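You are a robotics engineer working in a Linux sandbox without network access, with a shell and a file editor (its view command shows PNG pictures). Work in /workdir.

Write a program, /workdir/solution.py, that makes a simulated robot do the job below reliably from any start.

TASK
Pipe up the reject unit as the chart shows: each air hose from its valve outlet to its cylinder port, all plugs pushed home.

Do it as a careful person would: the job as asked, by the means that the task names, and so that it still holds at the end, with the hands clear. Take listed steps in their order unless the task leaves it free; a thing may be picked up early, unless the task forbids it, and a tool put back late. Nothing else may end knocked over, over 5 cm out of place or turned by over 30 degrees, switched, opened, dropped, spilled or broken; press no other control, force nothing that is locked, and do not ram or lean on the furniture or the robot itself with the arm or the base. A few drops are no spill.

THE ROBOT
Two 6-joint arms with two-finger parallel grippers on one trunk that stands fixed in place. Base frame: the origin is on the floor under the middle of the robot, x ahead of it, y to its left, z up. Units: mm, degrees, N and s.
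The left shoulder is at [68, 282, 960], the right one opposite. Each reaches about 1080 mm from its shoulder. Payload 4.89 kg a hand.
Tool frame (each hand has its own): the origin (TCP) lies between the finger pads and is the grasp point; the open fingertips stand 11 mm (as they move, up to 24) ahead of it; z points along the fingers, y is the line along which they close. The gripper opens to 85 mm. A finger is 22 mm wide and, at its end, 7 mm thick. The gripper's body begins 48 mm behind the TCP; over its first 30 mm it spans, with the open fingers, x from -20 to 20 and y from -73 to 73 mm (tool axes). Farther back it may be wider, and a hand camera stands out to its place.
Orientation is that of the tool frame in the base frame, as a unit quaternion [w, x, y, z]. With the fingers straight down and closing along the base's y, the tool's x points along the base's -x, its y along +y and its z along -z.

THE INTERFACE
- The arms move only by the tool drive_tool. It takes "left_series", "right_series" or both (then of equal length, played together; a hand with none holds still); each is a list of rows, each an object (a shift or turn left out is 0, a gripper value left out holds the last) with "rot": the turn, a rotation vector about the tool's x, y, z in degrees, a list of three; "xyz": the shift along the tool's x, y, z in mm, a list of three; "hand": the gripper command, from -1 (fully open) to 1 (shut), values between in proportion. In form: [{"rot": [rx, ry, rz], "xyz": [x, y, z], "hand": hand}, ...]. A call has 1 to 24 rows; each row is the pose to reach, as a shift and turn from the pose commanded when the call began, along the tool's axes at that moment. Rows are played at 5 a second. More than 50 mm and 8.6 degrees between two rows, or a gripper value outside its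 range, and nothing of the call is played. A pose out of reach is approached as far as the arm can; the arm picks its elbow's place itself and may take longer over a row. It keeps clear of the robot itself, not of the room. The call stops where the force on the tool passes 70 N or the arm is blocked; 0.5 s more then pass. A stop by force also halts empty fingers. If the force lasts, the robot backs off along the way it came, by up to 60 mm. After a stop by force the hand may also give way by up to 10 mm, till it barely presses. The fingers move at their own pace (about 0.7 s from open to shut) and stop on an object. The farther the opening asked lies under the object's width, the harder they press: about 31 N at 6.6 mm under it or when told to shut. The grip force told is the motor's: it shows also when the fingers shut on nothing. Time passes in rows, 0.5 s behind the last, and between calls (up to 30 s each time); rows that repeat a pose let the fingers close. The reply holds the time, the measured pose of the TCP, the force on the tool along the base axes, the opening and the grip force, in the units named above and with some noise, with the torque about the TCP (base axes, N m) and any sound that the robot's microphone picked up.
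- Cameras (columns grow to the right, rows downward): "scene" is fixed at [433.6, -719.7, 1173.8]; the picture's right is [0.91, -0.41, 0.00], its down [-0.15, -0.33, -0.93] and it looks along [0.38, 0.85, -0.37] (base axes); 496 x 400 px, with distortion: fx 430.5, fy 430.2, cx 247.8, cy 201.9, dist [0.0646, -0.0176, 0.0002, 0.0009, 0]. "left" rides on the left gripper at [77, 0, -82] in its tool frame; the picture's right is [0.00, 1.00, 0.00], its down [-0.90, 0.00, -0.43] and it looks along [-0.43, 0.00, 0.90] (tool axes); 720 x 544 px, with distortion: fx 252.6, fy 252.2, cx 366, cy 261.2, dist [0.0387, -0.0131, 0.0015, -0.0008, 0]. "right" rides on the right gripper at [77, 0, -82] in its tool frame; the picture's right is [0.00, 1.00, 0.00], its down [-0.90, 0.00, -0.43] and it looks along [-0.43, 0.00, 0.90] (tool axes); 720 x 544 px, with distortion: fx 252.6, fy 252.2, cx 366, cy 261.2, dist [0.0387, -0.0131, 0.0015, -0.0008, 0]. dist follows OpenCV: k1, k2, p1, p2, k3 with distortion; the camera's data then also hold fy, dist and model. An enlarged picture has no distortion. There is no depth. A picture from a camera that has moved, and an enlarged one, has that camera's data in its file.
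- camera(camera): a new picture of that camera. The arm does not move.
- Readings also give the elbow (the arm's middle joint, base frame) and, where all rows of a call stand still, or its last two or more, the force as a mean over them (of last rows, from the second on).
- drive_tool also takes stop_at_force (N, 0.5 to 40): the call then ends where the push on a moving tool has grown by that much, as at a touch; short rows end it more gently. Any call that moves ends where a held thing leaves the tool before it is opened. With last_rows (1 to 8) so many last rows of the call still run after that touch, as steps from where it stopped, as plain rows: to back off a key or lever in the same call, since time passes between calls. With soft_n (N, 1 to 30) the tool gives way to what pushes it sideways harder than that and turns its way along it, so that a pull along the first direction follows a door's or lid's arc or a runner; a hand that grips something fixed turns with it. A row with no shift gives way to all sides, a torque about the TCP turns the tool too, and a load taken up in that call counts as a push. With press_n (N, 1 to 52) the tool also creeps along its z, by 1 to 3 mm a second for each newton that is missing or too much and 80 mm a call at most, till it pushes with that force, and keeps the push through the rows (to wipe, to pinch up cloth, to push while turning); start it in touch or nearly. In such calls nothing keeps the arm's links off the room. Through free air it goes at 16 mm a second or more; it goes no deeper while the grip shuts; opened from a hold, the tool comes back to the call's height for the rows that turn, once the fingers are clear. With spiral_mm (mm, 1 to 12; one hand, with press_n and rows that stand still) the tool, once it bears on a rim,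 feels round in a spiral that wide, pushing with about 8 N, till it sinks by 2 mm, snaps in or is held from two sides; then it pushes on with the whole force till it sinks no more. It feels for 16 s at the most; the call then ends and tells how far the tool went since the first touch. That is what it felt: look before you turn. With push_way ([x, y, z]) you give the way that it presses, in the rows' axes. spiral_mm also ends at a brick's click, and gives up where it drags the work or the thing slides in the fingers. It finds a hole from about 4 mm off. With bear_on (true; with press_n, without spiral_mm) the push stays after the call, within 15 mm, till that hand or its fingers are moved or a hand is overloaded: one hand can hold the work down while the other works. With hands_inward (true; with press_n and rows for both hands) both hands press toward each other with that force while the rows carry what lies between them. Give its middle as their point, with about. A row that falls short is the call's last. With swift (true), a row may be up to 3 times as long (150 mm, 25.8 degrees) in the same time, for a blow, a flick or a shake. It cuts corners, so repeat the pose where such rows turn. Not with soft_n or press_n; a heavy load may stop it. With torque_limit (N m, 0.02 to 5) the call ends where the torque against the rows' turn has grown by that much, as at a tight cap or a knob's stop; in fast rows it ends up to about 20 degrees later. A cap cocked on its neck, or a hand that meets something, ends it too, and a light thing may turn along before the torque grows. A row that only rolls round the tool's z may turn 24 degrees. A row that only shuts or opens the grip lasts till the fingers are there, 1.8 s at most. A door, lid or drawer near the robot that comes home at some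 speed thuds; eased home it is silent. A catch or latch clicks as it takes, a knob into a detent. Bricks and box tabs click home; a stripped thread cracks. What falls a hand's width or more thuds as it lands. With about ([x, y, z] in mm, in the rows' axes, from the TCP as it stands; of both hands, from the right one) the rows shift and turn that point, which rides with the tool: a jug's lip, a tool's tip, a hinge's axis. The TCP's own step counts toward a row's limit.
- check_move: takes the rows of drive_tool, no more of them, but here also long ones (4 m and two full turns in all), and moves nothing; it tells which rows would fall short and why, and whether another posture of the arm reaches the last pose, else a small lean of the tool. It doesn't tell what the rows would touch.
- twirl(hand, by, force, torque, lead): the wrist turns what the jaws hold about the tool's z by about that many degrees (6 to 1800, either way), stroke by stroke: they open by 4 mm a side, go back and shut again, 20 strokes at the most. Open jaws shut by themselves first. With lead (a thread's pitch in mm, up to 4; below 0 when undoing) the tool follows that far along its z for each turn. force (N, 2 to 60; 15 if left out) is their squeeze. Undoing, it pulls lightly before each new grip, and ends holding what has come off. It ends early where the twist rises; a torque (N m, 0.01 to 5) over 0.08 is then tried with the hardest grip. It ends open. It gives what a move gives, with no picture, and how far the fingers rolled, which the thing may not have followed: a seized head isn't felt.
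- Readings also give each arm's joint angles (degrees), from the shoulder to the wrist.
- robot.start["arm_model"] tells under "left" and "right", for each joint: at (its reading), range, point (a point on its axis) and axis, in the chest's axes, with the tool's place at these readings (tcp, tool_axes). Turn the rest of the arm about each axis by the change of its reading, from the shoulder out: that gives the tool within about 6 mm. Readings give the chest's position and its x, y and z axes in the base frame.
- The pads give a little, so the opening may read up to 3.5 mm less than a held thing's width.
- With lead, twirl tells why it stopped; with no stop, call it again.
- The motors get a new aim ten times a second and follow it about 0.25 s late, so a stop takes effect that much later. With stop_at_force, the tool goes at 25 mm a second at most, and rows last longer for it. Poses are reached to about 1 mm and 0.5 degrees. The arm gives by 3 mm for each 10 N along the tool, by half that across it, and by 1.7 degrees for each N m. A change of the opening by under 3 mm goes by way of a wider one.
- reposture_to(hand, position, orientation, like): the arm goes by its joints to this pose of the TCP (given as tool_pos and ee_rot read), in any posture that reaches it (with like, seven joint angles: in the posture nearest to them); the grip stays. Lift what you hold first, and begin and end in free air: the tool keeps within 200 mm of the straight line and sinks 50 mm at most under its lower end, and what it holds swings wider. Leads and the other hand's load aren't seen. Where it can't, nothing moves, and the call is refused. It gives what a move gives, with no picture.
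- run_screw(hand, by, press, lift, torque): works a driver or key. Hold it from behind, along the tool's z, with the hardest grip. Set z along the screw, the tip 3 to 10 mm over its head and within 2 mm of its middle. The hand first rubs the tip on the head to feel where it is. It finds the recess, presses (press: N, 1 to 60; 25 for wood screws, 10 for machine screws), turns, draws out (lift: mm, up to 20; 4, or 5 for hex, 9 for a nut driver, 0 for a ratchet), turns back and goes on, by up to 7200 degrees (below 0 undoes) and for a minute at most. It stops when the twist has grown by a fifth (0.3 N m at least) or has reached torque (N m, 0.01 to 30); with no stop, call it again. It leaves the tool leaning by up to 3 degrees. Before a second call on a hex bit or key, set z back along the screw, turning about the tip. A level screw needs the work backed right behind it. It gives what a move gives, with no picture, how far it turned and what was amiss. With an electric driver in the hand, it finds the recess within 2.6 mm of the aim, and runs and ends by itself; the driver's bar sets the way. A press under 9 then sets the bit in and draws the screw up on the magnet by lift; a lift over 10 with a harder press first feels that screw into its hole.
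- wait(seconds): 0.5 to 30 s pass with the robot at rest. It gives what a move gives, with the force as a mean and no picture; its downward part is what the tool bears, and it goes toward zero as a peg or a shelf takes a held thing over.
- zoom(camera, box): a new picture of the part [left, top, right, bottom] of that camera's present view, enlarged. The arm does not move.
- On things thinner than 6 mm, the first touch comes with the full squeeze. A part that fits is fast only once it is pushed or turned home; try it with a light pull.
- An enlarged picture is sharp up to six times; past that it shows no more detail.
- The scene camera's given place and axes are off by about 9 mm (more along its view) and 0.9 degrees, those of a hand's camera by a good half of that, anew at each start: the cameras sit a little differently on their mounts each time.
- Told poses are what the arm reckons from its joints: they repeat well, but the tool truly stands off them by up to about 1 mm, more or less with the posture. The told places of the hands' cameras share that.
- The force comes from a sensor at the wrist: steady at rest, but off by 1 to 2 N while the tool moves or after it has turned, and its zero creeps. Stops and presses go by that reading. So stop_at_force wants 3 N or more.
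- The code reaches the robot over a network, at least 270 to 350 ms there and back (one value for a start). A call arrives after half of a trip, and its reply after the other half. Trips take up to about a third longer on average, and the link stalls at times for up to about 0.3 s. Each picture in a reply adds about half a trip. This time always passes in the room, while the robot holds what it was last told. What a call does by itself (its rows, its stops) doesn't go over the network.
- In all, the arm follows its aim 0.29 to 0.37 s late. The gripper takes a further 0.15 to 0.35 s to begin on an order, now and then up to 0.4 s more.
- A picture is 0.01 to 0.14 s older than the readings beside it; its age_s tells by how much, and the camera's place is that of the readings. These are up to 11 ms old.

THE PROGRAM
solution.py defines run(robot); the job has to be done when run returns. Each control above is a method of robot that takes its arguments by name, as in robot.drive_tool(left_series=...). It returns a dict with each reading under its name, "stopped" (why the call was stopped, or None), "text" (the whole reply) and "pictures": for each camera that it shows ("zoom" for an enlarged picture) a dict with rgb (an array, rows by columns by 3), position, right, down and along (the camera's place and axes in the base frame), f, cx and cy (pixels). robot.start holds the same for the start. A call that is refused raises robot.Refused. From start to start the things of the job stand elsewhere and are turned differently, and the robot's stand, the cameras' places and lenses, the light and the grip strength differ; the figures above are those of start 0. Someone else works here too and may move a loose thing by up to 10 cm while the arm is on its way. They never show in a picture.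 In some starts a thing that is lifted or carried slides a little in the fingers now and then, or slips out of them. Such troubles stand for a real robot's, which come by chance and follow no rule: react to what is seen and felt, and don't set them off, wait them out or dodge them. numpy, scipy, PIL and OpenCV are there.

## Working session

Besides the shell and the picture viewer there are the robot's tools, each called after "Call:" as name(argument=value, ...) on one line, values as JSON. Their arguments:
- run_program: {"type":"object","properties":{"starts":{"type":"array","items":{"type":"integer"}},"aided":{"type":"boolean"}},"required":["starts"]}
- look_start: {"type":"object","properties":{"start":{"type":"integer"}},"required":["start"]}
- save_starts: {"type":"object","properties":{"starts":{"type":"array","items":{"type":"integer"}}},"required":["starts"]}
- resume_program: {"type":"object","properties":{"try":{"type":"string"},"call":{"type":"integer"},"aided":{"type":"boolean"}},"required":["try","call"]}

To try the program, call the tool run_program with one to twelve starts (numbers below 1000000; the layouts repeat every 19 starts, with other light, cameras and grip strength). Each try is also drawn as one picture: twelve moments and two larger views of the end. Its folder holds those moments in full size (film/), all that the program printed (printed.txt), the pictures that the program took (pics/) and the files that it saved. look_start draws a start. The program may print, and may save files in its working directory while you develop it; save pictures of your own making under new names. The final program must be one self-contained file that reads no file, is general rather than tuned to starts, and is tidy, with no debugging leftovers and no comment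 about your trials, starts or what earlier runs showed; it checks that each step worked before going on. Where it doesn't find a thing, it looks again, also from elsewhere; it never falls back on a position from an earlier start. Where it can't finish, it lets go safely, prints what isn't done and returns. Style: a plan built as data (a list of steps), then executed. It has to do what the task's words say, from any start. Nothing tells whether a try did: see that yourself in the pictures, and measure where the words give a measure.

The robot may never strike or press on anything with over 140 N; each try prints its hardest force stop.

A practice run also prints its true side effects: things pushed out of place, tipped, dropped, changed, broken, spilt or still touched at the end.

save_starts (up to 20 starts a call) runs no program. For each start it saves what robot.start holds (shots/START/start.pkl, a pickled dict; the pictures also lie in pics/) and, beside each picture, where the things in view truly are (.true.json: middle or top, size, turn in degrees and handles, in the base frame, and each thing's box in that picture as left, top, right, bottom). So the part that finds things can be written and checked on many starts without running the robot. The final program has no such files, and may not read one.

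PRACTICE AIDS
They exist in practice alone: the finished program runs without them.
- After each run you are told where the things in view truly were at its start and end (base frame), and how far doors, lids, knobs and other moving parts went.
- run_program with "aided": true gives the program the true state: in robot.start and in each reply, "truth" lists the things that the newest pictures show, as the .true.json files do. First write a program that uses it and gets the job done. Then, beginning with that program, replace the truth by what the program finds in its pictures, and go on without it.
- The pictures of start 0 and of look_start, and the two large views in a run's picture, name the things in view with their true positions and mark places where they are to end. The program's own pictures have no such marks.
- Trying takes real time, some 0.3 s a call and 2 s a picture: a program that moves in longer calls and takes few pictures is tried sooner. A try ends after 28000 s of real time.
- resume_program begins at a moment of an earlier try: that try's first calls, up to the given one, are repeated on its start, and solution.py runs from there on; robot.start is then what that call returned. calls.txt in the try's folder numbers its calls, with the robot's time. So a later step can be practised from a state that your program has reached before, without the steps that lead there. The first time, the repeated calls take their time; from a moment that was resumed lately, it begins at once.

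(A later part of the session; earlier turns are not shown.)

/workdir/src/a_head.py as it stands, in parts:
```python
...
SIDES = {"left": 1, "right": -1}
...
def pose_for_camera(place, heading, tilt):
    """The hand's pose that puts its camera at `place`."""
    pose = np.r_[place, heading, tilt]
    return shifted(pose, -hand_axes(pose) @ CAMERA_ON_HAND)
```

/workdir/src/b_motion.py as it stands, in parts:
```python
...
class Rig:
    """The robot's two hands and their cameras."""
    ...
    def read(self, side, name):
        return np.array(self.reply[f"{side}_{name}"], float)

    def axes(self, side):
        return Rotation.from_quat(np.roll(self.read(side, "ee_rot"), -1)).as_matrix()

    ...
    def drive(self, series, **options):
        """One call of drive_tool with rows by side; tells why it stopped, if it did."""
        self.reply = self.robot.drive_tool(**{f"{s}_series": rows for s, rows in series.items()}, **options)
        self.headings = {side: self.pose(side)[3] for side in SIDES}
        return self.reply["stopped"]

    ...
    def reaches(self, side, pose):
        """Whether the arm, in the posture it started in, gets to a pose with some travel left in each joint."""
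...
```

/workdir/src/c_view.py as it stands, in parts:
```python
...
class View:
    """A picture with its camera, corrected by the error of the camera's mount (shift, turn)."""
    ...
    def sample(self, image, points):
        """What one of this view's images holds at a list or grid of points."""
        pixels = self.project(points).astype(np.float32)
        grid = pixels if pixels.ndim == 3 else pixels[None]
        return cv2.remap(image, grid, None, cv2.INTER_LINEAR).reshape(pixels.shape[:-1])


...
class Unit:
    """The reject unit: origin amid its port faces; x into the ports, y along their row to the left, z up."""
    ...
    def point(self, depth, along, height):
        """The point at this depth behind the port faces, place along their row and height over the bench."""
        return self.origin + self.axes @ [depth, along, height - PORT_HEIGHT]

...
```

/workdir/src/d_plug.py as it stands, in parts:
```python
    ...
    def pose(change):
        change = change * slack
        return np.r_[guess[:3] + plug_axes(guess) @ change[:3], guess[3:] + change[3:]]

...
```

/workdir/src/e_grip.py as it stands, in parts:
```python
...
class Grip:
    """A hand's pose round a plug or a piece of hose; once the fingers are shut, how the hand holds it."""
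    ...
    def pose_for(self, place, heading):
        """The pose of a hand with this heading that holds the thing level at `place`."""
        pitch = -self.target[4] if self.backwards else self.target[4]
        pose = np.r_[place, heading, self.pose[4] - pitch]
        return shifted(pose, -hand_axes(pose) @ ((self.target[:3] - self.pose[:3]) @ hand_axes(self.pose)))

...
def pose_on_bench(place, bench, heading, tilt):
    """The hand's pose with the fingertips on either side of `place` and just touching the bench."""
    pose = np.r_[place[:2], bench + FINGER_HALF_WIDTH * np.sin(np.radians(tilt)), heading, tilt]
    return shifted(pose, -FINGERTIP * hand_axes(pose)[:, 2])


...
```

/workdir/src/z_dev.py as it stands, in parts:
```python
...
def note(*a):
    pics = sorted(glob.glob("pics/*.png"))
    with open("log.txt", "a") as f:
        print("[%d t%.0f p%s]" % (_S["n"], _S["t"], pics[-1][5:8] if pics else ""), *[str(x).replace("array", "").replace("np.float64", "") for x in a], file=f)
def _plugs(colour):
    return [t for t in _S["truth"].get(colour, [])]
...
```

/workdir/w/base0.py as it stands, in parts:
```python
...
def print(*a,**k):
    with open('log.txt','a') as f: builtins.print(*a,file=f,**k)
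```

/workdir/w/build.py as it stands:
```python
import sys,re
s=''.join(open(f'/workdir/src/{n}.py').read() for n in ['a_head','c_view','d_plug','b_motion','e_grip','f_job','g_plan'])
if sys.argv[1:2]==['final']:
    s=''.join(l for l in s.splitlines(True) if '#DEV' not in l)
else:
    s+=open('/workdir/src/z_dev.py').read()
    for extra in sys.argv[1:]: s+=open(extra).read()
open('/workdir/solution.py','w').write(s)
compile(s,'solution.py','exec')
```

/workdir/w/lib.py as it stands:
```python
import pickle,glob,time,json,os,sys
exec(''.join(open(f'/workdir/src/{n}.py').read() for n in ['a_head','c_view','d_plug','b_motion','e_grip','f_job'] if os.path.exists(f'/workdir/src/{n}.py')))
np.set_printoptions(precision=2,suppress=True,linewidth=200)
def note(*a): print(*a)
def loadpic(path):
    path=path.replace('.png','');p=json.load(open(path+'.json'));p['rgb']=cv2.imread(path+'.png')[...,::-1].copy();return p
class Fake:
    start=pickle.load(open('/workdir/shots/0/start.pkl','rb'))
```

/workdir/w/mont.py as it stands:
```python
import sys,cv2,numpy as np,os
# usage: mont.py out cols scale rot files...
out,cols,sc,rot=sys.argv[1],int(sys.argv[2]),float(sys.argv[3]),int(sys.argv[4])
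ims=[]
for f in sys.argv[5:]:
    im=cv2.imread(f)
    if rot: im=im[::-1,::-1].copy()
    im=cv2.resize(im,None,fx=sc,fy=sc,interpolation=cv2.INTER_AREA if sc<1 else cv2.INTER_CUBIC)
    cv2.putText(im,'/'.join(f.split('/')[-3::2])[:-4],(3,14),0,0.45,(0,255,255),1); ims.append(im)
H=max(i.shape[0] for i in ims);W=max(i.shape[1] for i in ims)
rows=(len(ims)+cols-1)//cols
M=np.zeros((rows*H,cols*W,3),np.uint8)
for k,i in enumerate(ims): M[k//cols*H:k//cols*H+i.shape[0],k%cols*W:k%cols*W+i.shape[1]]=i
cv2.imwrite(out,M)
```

View /workdir/w/m.png

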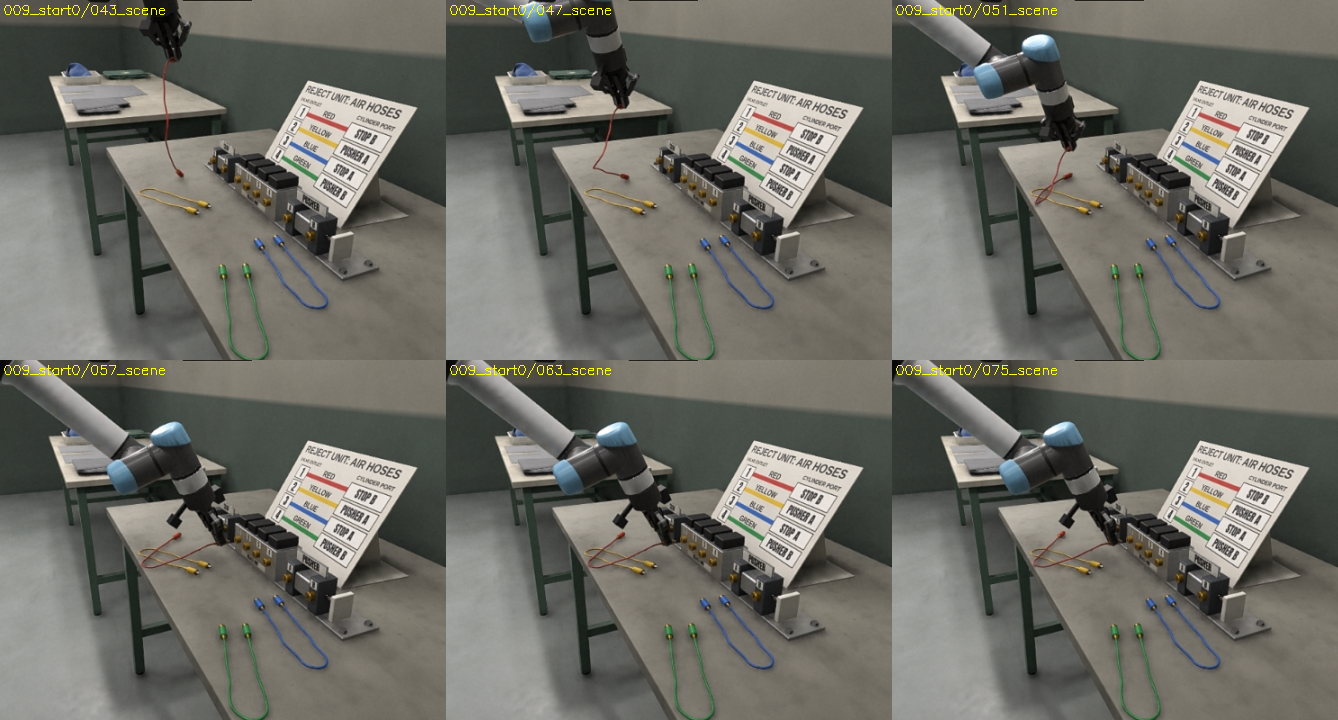

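```bash
cd /workdir; cat > w/x2.py <<'E'

def _run(robot):
    rig = Rig.__new__(Rig)
    rig.robot, rig.reply, rig.headings = robot, robot.start, {s: 0.0 for s in SIDES}
    unit = Unit([863, 49.5, 787.7], -0.17); side="right"
    def see(tag):
        robot.camera(camera="scene"); note(tag, [(t["centre"], t["tilt"], t["yaw"]) for t in _plugs("green")])
    see("felt"); note(rig.pose(side), rig.read(side,"force"))
    for f in (6, 8, 10, 12, 14, 16, 18, 22):
        rig.drive({side: [{"xyz": [0, 0, 0]}] * 3}, press_n=f, push_way=(unit.inward @ rig.axes(side)).tolist())
        note(f, rig.pose(side), rig.read(side,"force"), rig.reply.get("heard"), rig.reply["stopped"])
        if f==8: note(rig.reply["text"][-500:], list(rig.reply))
        see(f)
E
python3 w/build.py w/x2.py; P=runs/008_start0/pics; python3 w/mont.py w/m.png 3 0.6 0 $P/037_zoom.png $P/043_zoom.png $P/093_zoom.png $P/098_zoom.png $P/124_zoom.png $P/128_zoom.png
```

```text
(no output)
```

Call:
resume_program(try="008_start0", call=80, aided=true)

```text
start 0: the program ran to its end; ended at 192 s after 17 calls; force stops 0; side effects: green hose a is still touched; picture: runs/010_start0/film.png
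truly, at the start (base frame, mm): red air hose middle [779.0, 389.0, 743.0]; red hose plug middle [794.0, 274.0, 747.0], turned -162.0 degrees; red hose plug middle [836.0, 288.0, 747.0], turned -162.0 degrees; yellow air hose middle [689.0, 189.0, 743.0]; yellow hose plug middle [725.0, 79.0, 747.0], turned -151.0 degrees; yellow hose plug middle [763.0, 100.0, 747.0], turned -151.0 degrees; blue air hose middle [807.0, -234.0, 743.0]; blue hose plug middle [798.0, -118.0, 747.0], turned -7.0 degrees; blue hose plug middle [842.0, -123.0, 747.0], turned -7.0 degrees; green air hose middle [673.0, -290.0, 743.0]; green hose plug middle [689.0, -175.0, 747.0], turned -19.0 degrees; green hose plug middle [731.0, -190.0, 747.0], turned -19.0 degrees
truly, at the end (base frame, mm): red air hose middle [744.0, 206.0, 765.0]; red hose plug middle [850.0, 125.0, 788.0], turned -90.0 degrees; red hose plug middle [850.0, 290.0, 788.0], turned -90.0 degrees; yellow air hose middle [676.0, 179.0, 743.0]; yellow hose plug middle [725.0, 76.0, 747.0], turned -140.0 degrees; yellow hose plug middle [763.0, 99.0, 747.0], turned -145.0 degrees; blue air hose middle [817.0, -233.0, 743.0]; blue hose plug middle [829.0, -119.0, 747.0], turned -9.0 degrees; blue hose plug middle [843.0, -123.0, 747.0], turned -4.0 degrees; green air hose middle [734.0, -210.0, 753.0]; green hose plug middle [850.0, -190.0, 788.0], turned -90.0 degrees; green hose plug middle [809.0, -152.0, 747.0], turned -31.0 degrees; hose chart middle [1110.0, 71.0, 873.0], turned -94.0 degrees
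```

```bash
cd /workdir; cat runs/010_start0/log.txt
```

```text
[1 t0 p104] felt [([844.0, -190.0, 788.0], 90, -90.0), ([808.0, -152.0, 747.0], 90, -34.0)]
[1 t0 p104] [ 831.1 -189.9  807.9   -0.1   24.8] [ 3.2  1.4 -1.3]
[2 t177 p104] 6 [ 832.1 -189.9  807.9   -0.1   24.4] [-5.7  2.1 -0.4] None None
[3 t177 p106] 6 [([844.0, -190.0, 788.0], 90, -90.0), ([808.0, -152.0, 747.0], 90, -34.0)]
[4 t179 p106] 8 [ 832.3 -189.9  807.9   -0.1   24.4] [-6.   1.6 -0.3] None None
[4 t179 p106] tool_pos: [832.3, -189.9, 807.9]
right_ee_rot: [0.211, 0.001, 0.977, 0.001]
right_force: [-6.0, 1.6, -0.3]
right_mean force: [-6.74, 1.87, -0.05]
right_wrist_torque: [0.06, 0.05, 0.07]
right_finger_gap: 14.0
right_grip_force: 30.4
right_joint angles: [8.0, 47.4, 0.0, 84.1, 155.8, 93.1, 7.4]
right_elbow: [369.0, -369.9, 1246.9]
right joints allow a turn about the tool's z of: [160.0, -180.0]
chest position: [-0.2, -0.1, 959.9]
chest axes: [[1.0, 0.0, 0.0001], [0.0, 1.0, 0.0], [-0.0001, 0.0, 1.0]] ['stopped', 'text', 'time_s', 'left_tool_pos', 'left_ee_rot', 'left_force', 'left_mean force', 'left_wrist_torque', 'left_finger_gap', 'left_grip_force', 'left_joint angles', 'left_elbow', 'right_tool_pos', 'right_ee_rot', 'right_force', 'right_mean force', 'right_wrist_torque', 'right_finger_gap', 'right_grip_force', 'right_joint angles', 'right_elbow', "right joints allow a turn about the tool's z of", 'chest position', 'chest axes', 'truth', 'pictures']
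[5 t179 p108] 8 [([844.0, -190.0, 788.0], 90, -90.0), ([808.0, -152.0, 747.0], 90, -34.0)]
[6 t181 p108] 10 [ 832.8 -189.8  808.1   -0.1   24.2] [-8.9  1.3  1. ] None None
[7 t181 p110] 10 [([845.0, -190.0, 788.0], 90, -90.0), ([808.0, -152.0, 747.0], 90, -34.0)]
[8 t183 p110] 12 [ 832.9 -189.8  808.2    0.    24.2] [-8.6  2.4 -0.2] None None
[9 t183 p112] 12 [([845.0, -190.0, 788.0], 90, -90.0), ([808.0, -152.0, 747.0], 90, -33.0)]
[10 t186 p112] 14 [ 834.7 -189.8  808.2   -0.1   24.2] [-9.1  1.3  0.6] None None
[11 t186 p114] 14 [([847.0, -190.0, 788.0], 90, -90.0), ([809.0, -152.0, 747.0], 90, -32.0)]
[12 t188 p114] 16 [ 837.4 -190.1  808.4   -0.1   24.2] [-8.8  1.6  0.2] snap None
[13 t188 p116] 16 [([849.0, -190.0, 788.0], 90, -90.0), ([809.0, -152.0, 747.0], 90, -32.0)]
[14 t190 p116] !! F18 None None
[14 t190 p116] 18 [ 837.9 -190.   808.3   -0.1   23.9] [-18.1   1.7   2. ] None None
[15 t190 p118] 18 [([850.0, -190.0, 788.0], 90, -90.0), ([809.0, -152.0, 747.0], 90, -31.0)]
[16 t192 p118] !! F22 None None
[16 t192 p118] 22 [ 837.8 -189.8  808.    -0.1   23.7] [-22.2   0.6   3. ] None None
[17 t192 p120] 22 [([850.0, -190.0, 788.0], 90, -90.0), ([809.0, -152.0, 747.0], 90, -31.0)]
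[17 t192 p120] real 42 cpu 1
```

View /workdir/w/m.png

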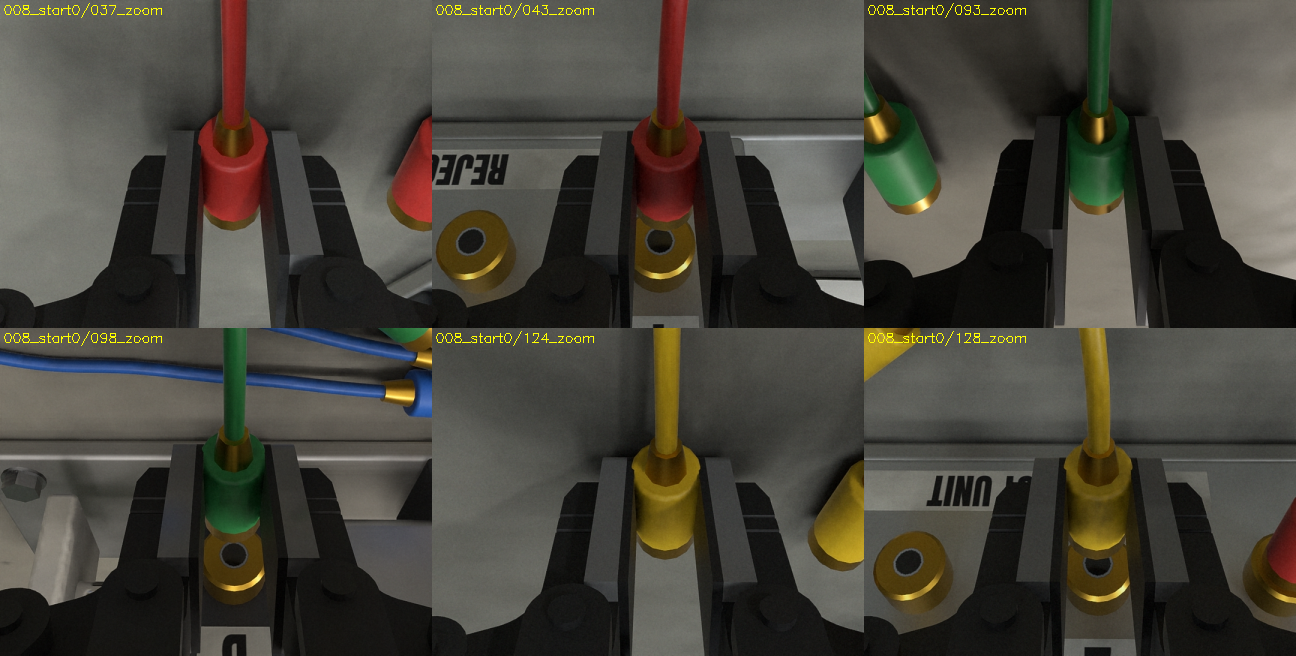

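```bash
cd /workdir; cat > w/x2.py <<'E'

def _run(robot):
    rig = Rig.__new__(Rig)
    rig.robot, rig.reply, rig.headings = robot, robot.start, {s: 0.0 for s in SIDES}
    unit = Unit([863, 49.5, 787.7], -0.17); side="right"
    def press(f, way, n):
        rig.drive({side: [{"xyz": [0, 0, 0]}] * n}, press_n=f, push_way=(way*unit.inward @ rig.axes(side)).tolist())
        note("press", f*way, rig.pose(side), rig.read(side,"force"), rig.reply.get("heard"), rig.reply["stopped"])
    def pull(d):
        rig.drive({side: [{"xyz": (-d*unit.inward @ rig.axes(side)).tolist()}] * 3})
        note("pull", d, rig.pose(side), rig.read(side,"force"), rig.reply.get("heard"), rig.reply["stopped"], rig.read(side,"finger_gap"))
    def see(tag):
        robot.camera(camera="scene"); note(tag, [(t["centre"], t["tilt"], t["yaw"]) for t in _plugs("green")])
    press(17, 1, 6); see("in")
    for k in range(7): pull(1.2)
    see("pulled")
    for k in range(3): pull(1.2)
    see("pulled")
    press(17, 1, 6); see("in")
E
python3 w/build.py w/x2.py
```

```text
(no output)
```

Call:
resume_program(try="008_start0", call=80, aided=true)

```text
start 0: the program ran to its end; ended at 198 s after 16 calls; force stops 0; side effects: green hose a is still touched; picture: runs/011_start0/film.png
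truly, at the start (base frame, mm): red air hose middle [779.0, 389.0, 743.0]; red hose plug middle [794.0, 274.0, 747.0], turned -162.0 degrees; red hose plug middle [836.0, 288.0, 747.0], turned -162.0 degrees; yellow air hose middle [689.0, 189.0, 743.0]; yellow hose plug middle [725.0, 79.0, 747.0], turned -151.0 degrees; yellow hose plug middle [763.0, 100.0, 747.0], turned -151.0 degrees; blue air hose middle [807.0, -234.0, 743.0]; blue hose plug middle [798.0, -118.0, 747.0], turned -7.0 degrees; blue hose plug middle [842.0, -123.0, 747.0], turned -7.0 degrees; green air hose middle [673.0, -290.0, 743.0]; green hose plug middle [689.0, -175.0, 747.0], turned -19.0 degrees; green hose plug middle [731.0, -190.0, 747.0], turned -19.0 degrees
truly, at the end (base frame, mm): red air hose middle [744.0, 206.0, 765.0]; red hose plug middle [850.0, 125.0, 788.0], turned -90.0 degrees; red hose plug middle [850.0, 290.0, 788.0], turned -90.0 degrees; yellow air hose middle [676.0, 179.0, 743.0]; yellow hose plug middle [725.0, 76.0, 747.0], turned -140.0 degrees; yellow hose plug middle [763.0, 99.0, 747.0], turned -145.0 degrees; blue air hose middle [817.0, -233.0, 743.0]; blue hose plug middle [829.0, -119.0, 747.0], turned -9.0 degrees; blue hose plug middle [843.0, -123.0, 747.0], turned -5.0 degrees; green air hose middle [734.0, -212.0, 754.0]; green hose plug middle [848.0, -190.0, 788.0], turned -90.0 degrees; green hose plug middle [809.0, -152.0, 747.0], turned -31.0 degrees; hose chart middle [1110.0, 71.0, 873.0], turned -94.0 degrees
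```

```bash
cd /workdir; grep -v '!!' runs/011_start0/log.txt; cat > w/t7.py <<'E'
exec(open('w/lib.py').read())
rig=Rig(Fake())
for X,Y in [(863,50),(863,0),(863,-50),(863,-100),(813,50),(813,-100)]:
    u=Unit([X,Y,788],0)
    for side,sg in SIDES.items():
        t=np.r_[u.point(-100,0,7),0,0]; g=Grip(side,pose_on_bench(t[:3],740,0,25),t,28,0)
        r=[]
        for H in (160,340,390):
            ok=[s for s in range(0,260,10) if rig.reaches(side,g.pose_for(u.point(-75,-sg*s,H),-sg*45))]
            r.append(max(ok,default=None))
        out=[rig.reaches(side,g.pose_for(u.point(-75,sg*240,H),sg*45)) for H in (160,390)]
        lanes=[[rig.reaches(side,pose_on_bench(u.point(d,sg*530,0),740,h,0)) for h in (-170,-90,0,90,170)] for d in (-70,-175)]
        look=rig.reaches(side,pose_for_camera(u.point(-160,sg*240,330),0,0))
        print(X,Y,side,r,out,np.array(lanes).astype(int).tolist(),look)
E
python3 w/t7.py
```

```text
[1 t177 p] press 17 [ 837.7 -189.8  808.    -0.1   24.2] [-11.4   0.8   0.8] snap None
[2 t177 p106] in [([850.0, -190.0, 788.0], 89, -90.0), ([809.0, -152.0, 747.0], 90, -32.0)]
[3 t179 p106] pull 1.2 [ 837.7 -189.9  808.    -0.1   24.2] [-8.9  1.8  0.1] None None 14.0
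[4 t181 p106] pull 1.2 [ 837.6 -189.8  807.9   -0.1   24.4] [-6.9  1.2 -0.4] None None 14.0
[5 t182 p106] pull 1.2 [ 837.6 -189.9  807.8   -0.1   24.6] [-2.6  2.6 -0.9] None None 14.0
[6 t184 p106] pull 1.2 [ 837.5 -189.9  807.7   -0.1   24.7] [ 0.2  2.3 -1.5] None None 14.0
[7 t186 p106] pull 1.2 [ 837.4 -189.9  807.6   -0.1   25.1] [ 8.8  3.3 -1.8] None None 14.0
[8 t187 p106] pull 1.2 [ 836.2 -190.   807.8   -0.1   25.1] [ 8.9  3.3 -1.6] None None 14.0
[9 t189 p106] pull 1.2 [ 835.3 -190.   807.9   -0.1   25.1] [ 9.8  2.7 -1.9] None None 14.0
[10 t189 p115] pulled [([848.0, -190.0, 788.0], 90, -90.0), ([809.0, -152.0, 747.0], 90, -32.0)]
[11 t191 p115] pull 1.2 [ 834.3 -189.9  807.7   -0.1   25.1] [ 9.   2.5 -1.8] None None 14.0
[12 t193 p115] pull 1.2 [ 831.4 -189.9  807.8   -0.1   25. ] [ 3.7  2.3 -0.7] None None 14.0
[13 t194 p115] pull 1.2 [ 828.9 -189.9  808.     0.    24.7] [ 0.6  3.2 -0.6] pop None 14.0
[14 t194 p119] pulled [([841.0, -190.0, 788.0], 90, -90.0), ([809.0, -152.0, 747.0], 90, -31.0)]
[15 t197 p119] press 17 [ 835.5 -190.   808.3    0.    24.2] [-9.4  2.   0. ] None None
[16 t197 p121] in [([848.0, -190.0, 788.0], 89, -90.0), ([809.0, -152.0, 747.0], 90, -31.0)]
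[16 t197 p121] real 41 cpu 0
863 50 left [250, 240, 200] [True, True] [[0, 1, 1, 1, 1], [0, 1, 1, 1, 1]] True
863 50 right [220, 140, 100] [True, True] [[1, 1, 1, 1, 0], [1, 1, 1, 1, 0]] True
863 0 left [250, 190, 150] [True, True] [[0, 1, 1, 1, 1], [0, 1, 1, 1, 1]] True
863 0 right [250, 190, 150] [True, True] [[1, 1, 1, 1, 0], [1, 1, 1, 1, 0]] True
863 -50 left [220, 140, 100] [True, True] [[0, 1, 1, 1, 1], [0, 1, 1, 1, 1]] True
863 -50 right [250, 240, 200] [True, True] [[1, 1, 1, 1, 0], [1, 1, 1, 1, 0]] True
863 -100 left [170, 90, 50] [True, True] [[0, 1, 1, 1, 1], [0, 1, 1, 1, 1]] True
863 -100 right [250, 250, 250] [True, True] [[1, 1, 1, 1, 0], [1, 1, 1, 1, 0]] True
813 50 left [250, 250, 250] [True, True] [[0, 1, 1, 1, 1], [0, 1, 1, 1, 1]] True
813 50 right [250, 200, 160] [True, True] [[1, 1, 1, 1, 0], [1, 1, 1, 1, 0]] True
813 -100 left [220, 150, 110] [True, True] [[0, 1, 1, 1, 1], [0, 1, 1, 1, 1]] True
813 -100 right [250, 250, 250] [True, True] [[1, 1, 1, 1, 0], [1, 1, 1, 1, 0]] True
```

```bash
cd /workdir; cp -r src w/src_v1; cat > w/t7.py <<'E'
exec(open('w/lib.py').read())
rig=Rig(Fake())
for X,Y in [(863,50),(863,-100),(813,-100)]:
    u=Unit([X,Y,788],0)
    for side,sg in SIDES.items():
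        r=[]
        for tilt in (25,35,45,55):
            t=np.r_[u.point(-100,0,7),0,0]; g=Grip(side,pose_on_bench(t[:3],740,0,tilt),t,28,0)
            ok=[s for s in range(-260,260,10) if rig.reaches(side,g.pose_for(u.point(-85,-sg*s,400),-sg*45*np.sign(s)))]
            r.append((min(ok),max(ok),len(ok),[int(rig.reaches(side,g.pose_for(u.point(d,sg*s,400),-sg*h))) for d in (-110,-160) for s in (50,330) for h in (45,90,120)]))
        print(X,Y,side,rig.reaches(side,pose_for_camera(u.point(-25,sg*130,240),0,10)),*r,sep='\n  ')
u=Unit([863,49.5,787.7],-.17);v=View(loadpic('runs/008_start0/pics/024_left.png'),'left',np.array([-2.5,.7,7.7,.3,-.6,.1]))
d=np.arange(-270,-220,2.);print(np.c_[d,v.sample(v.grey,np.array([u.point(x,0,0) for x in d]))].round().astype(int).tolist())
E
python3 w/t7.py
```

```text
863
  50
  left
  True
  (-260, 210, 48, [1, 1, 1, 1, 1, 1, 1, 1, 1, 1, 1, 1])
  (-260, 250, 52, [1, 1, 0, 1, 1, 0, 1, 1, 1, 1, 1, 1])
  (-260, 250, 52, [1, 1, 0, 1, 1, 0, 1, 1, 1, 1, 1, 1])
  (-260, 250, 52, [1, 1, 0, 1, 1, 0, 1, 1, 1, 1, 1, 1])
863
  50
  right
  True
  (-260, 110, 33, [1, 1, 0, 1, 1, 1, 1, 1, 1, 1, 1, 1])
  (-260, 180, 42, [1, 1, 0, 1, 1, 1, 1, 1, 1, 1, 1, 1])
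  (-260, 250, 51, [1, 1, 0, 1, 1, 0, 1, 1, 1, 1, 1, 1])
  (-260, 250, 52, [1, 1, 0, 1, 1, 0, 1, 1, 1, 1, 1, 1])
863
  -100
  left
  False
  (-260, 60, 23, [1, 1, 0, 1, 1, 1, 1, 1, 1, 1, 1, 1])
  (-260, 140, 33, [1, 1, 0, 1, 1, 1, 1, 1, 1, 1, 1, 1])
  (-260, 200, 42, [1, 1, 0, 1, 1, 0, 1, 1, 1, 1, 1, 1])
  (-260, 240, 47, [1, 1, 0, 1, 1, 0, 1, 1, 1, 1, 1, 1])
863
  -100
  right
  True
  (-260, 250, 52, [1, 1, 1, 1, 1, 1, 1, 1, 1, 1, 1, 1])
  (-260, 250, 52, [1, 1, 1, 1, 1, 0, 1, 1, 1, 1, 1, 1])
  (-260, 250, 52, [1, 1, 0, 1, 1, 0, 1, 1, 1, 1, 1, 1])
  (-260, 250, 52, [1, 1, 0, 1, 1, 0, 1, 1, 1, 1, 1, 0])
813
  -100
  left
  True
  (-260, 120, 34, [1, 1, 1, 1, 1, 1, 1, 1, 1, 1, 1, 1])
  (-260, 190, 43, [1, 1, 1, 1, 1, 1, 1, 1, 1, 1, 1, 1])
  (-260, 240, 50, [1, 1, 1, 1, 1, 1, 1, 1, 1, 1, 1, 1])
  (-260, 250, 52, [1, 1, 1, 1, 1, 1, 1, 1, 1, 1, 1, 1])
813
  -100
  right
  True
  (-260, 250, 52, [1, 1, 1, 1, 1, 1, 1, 1, 1, 1, 1, 1])
  (-260, 250, 52, [1, 1, 1, 1, 1, 1, 1, 1, 1, 1, 1, 1])
  (-260, 250, 52, [1, 1, 1, 1, 1, 1, 1, 1, 1, 1, 1, 1])
  (-260, 250, 52, [1, 1, 1, 1, 1, 0, 1, 1, 1, 1, 1, 1])
[[-270, 0], [-268, 0], [-266, 0], [-264, 0], [-262, 0], [-260, 0], [-258, 0], [-256, 0], [-254, 0], [-252, 0], [-250, 115], [-248, 118], [-246, 117], [-244, 116], [-242, 131], [-240, 135], [-238, 137], [-236, 139], [-234, 138], [-232, 136], [-230, 138], [-228, 137], [-226, 137], [-224, 135], [-222, 137]]
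```

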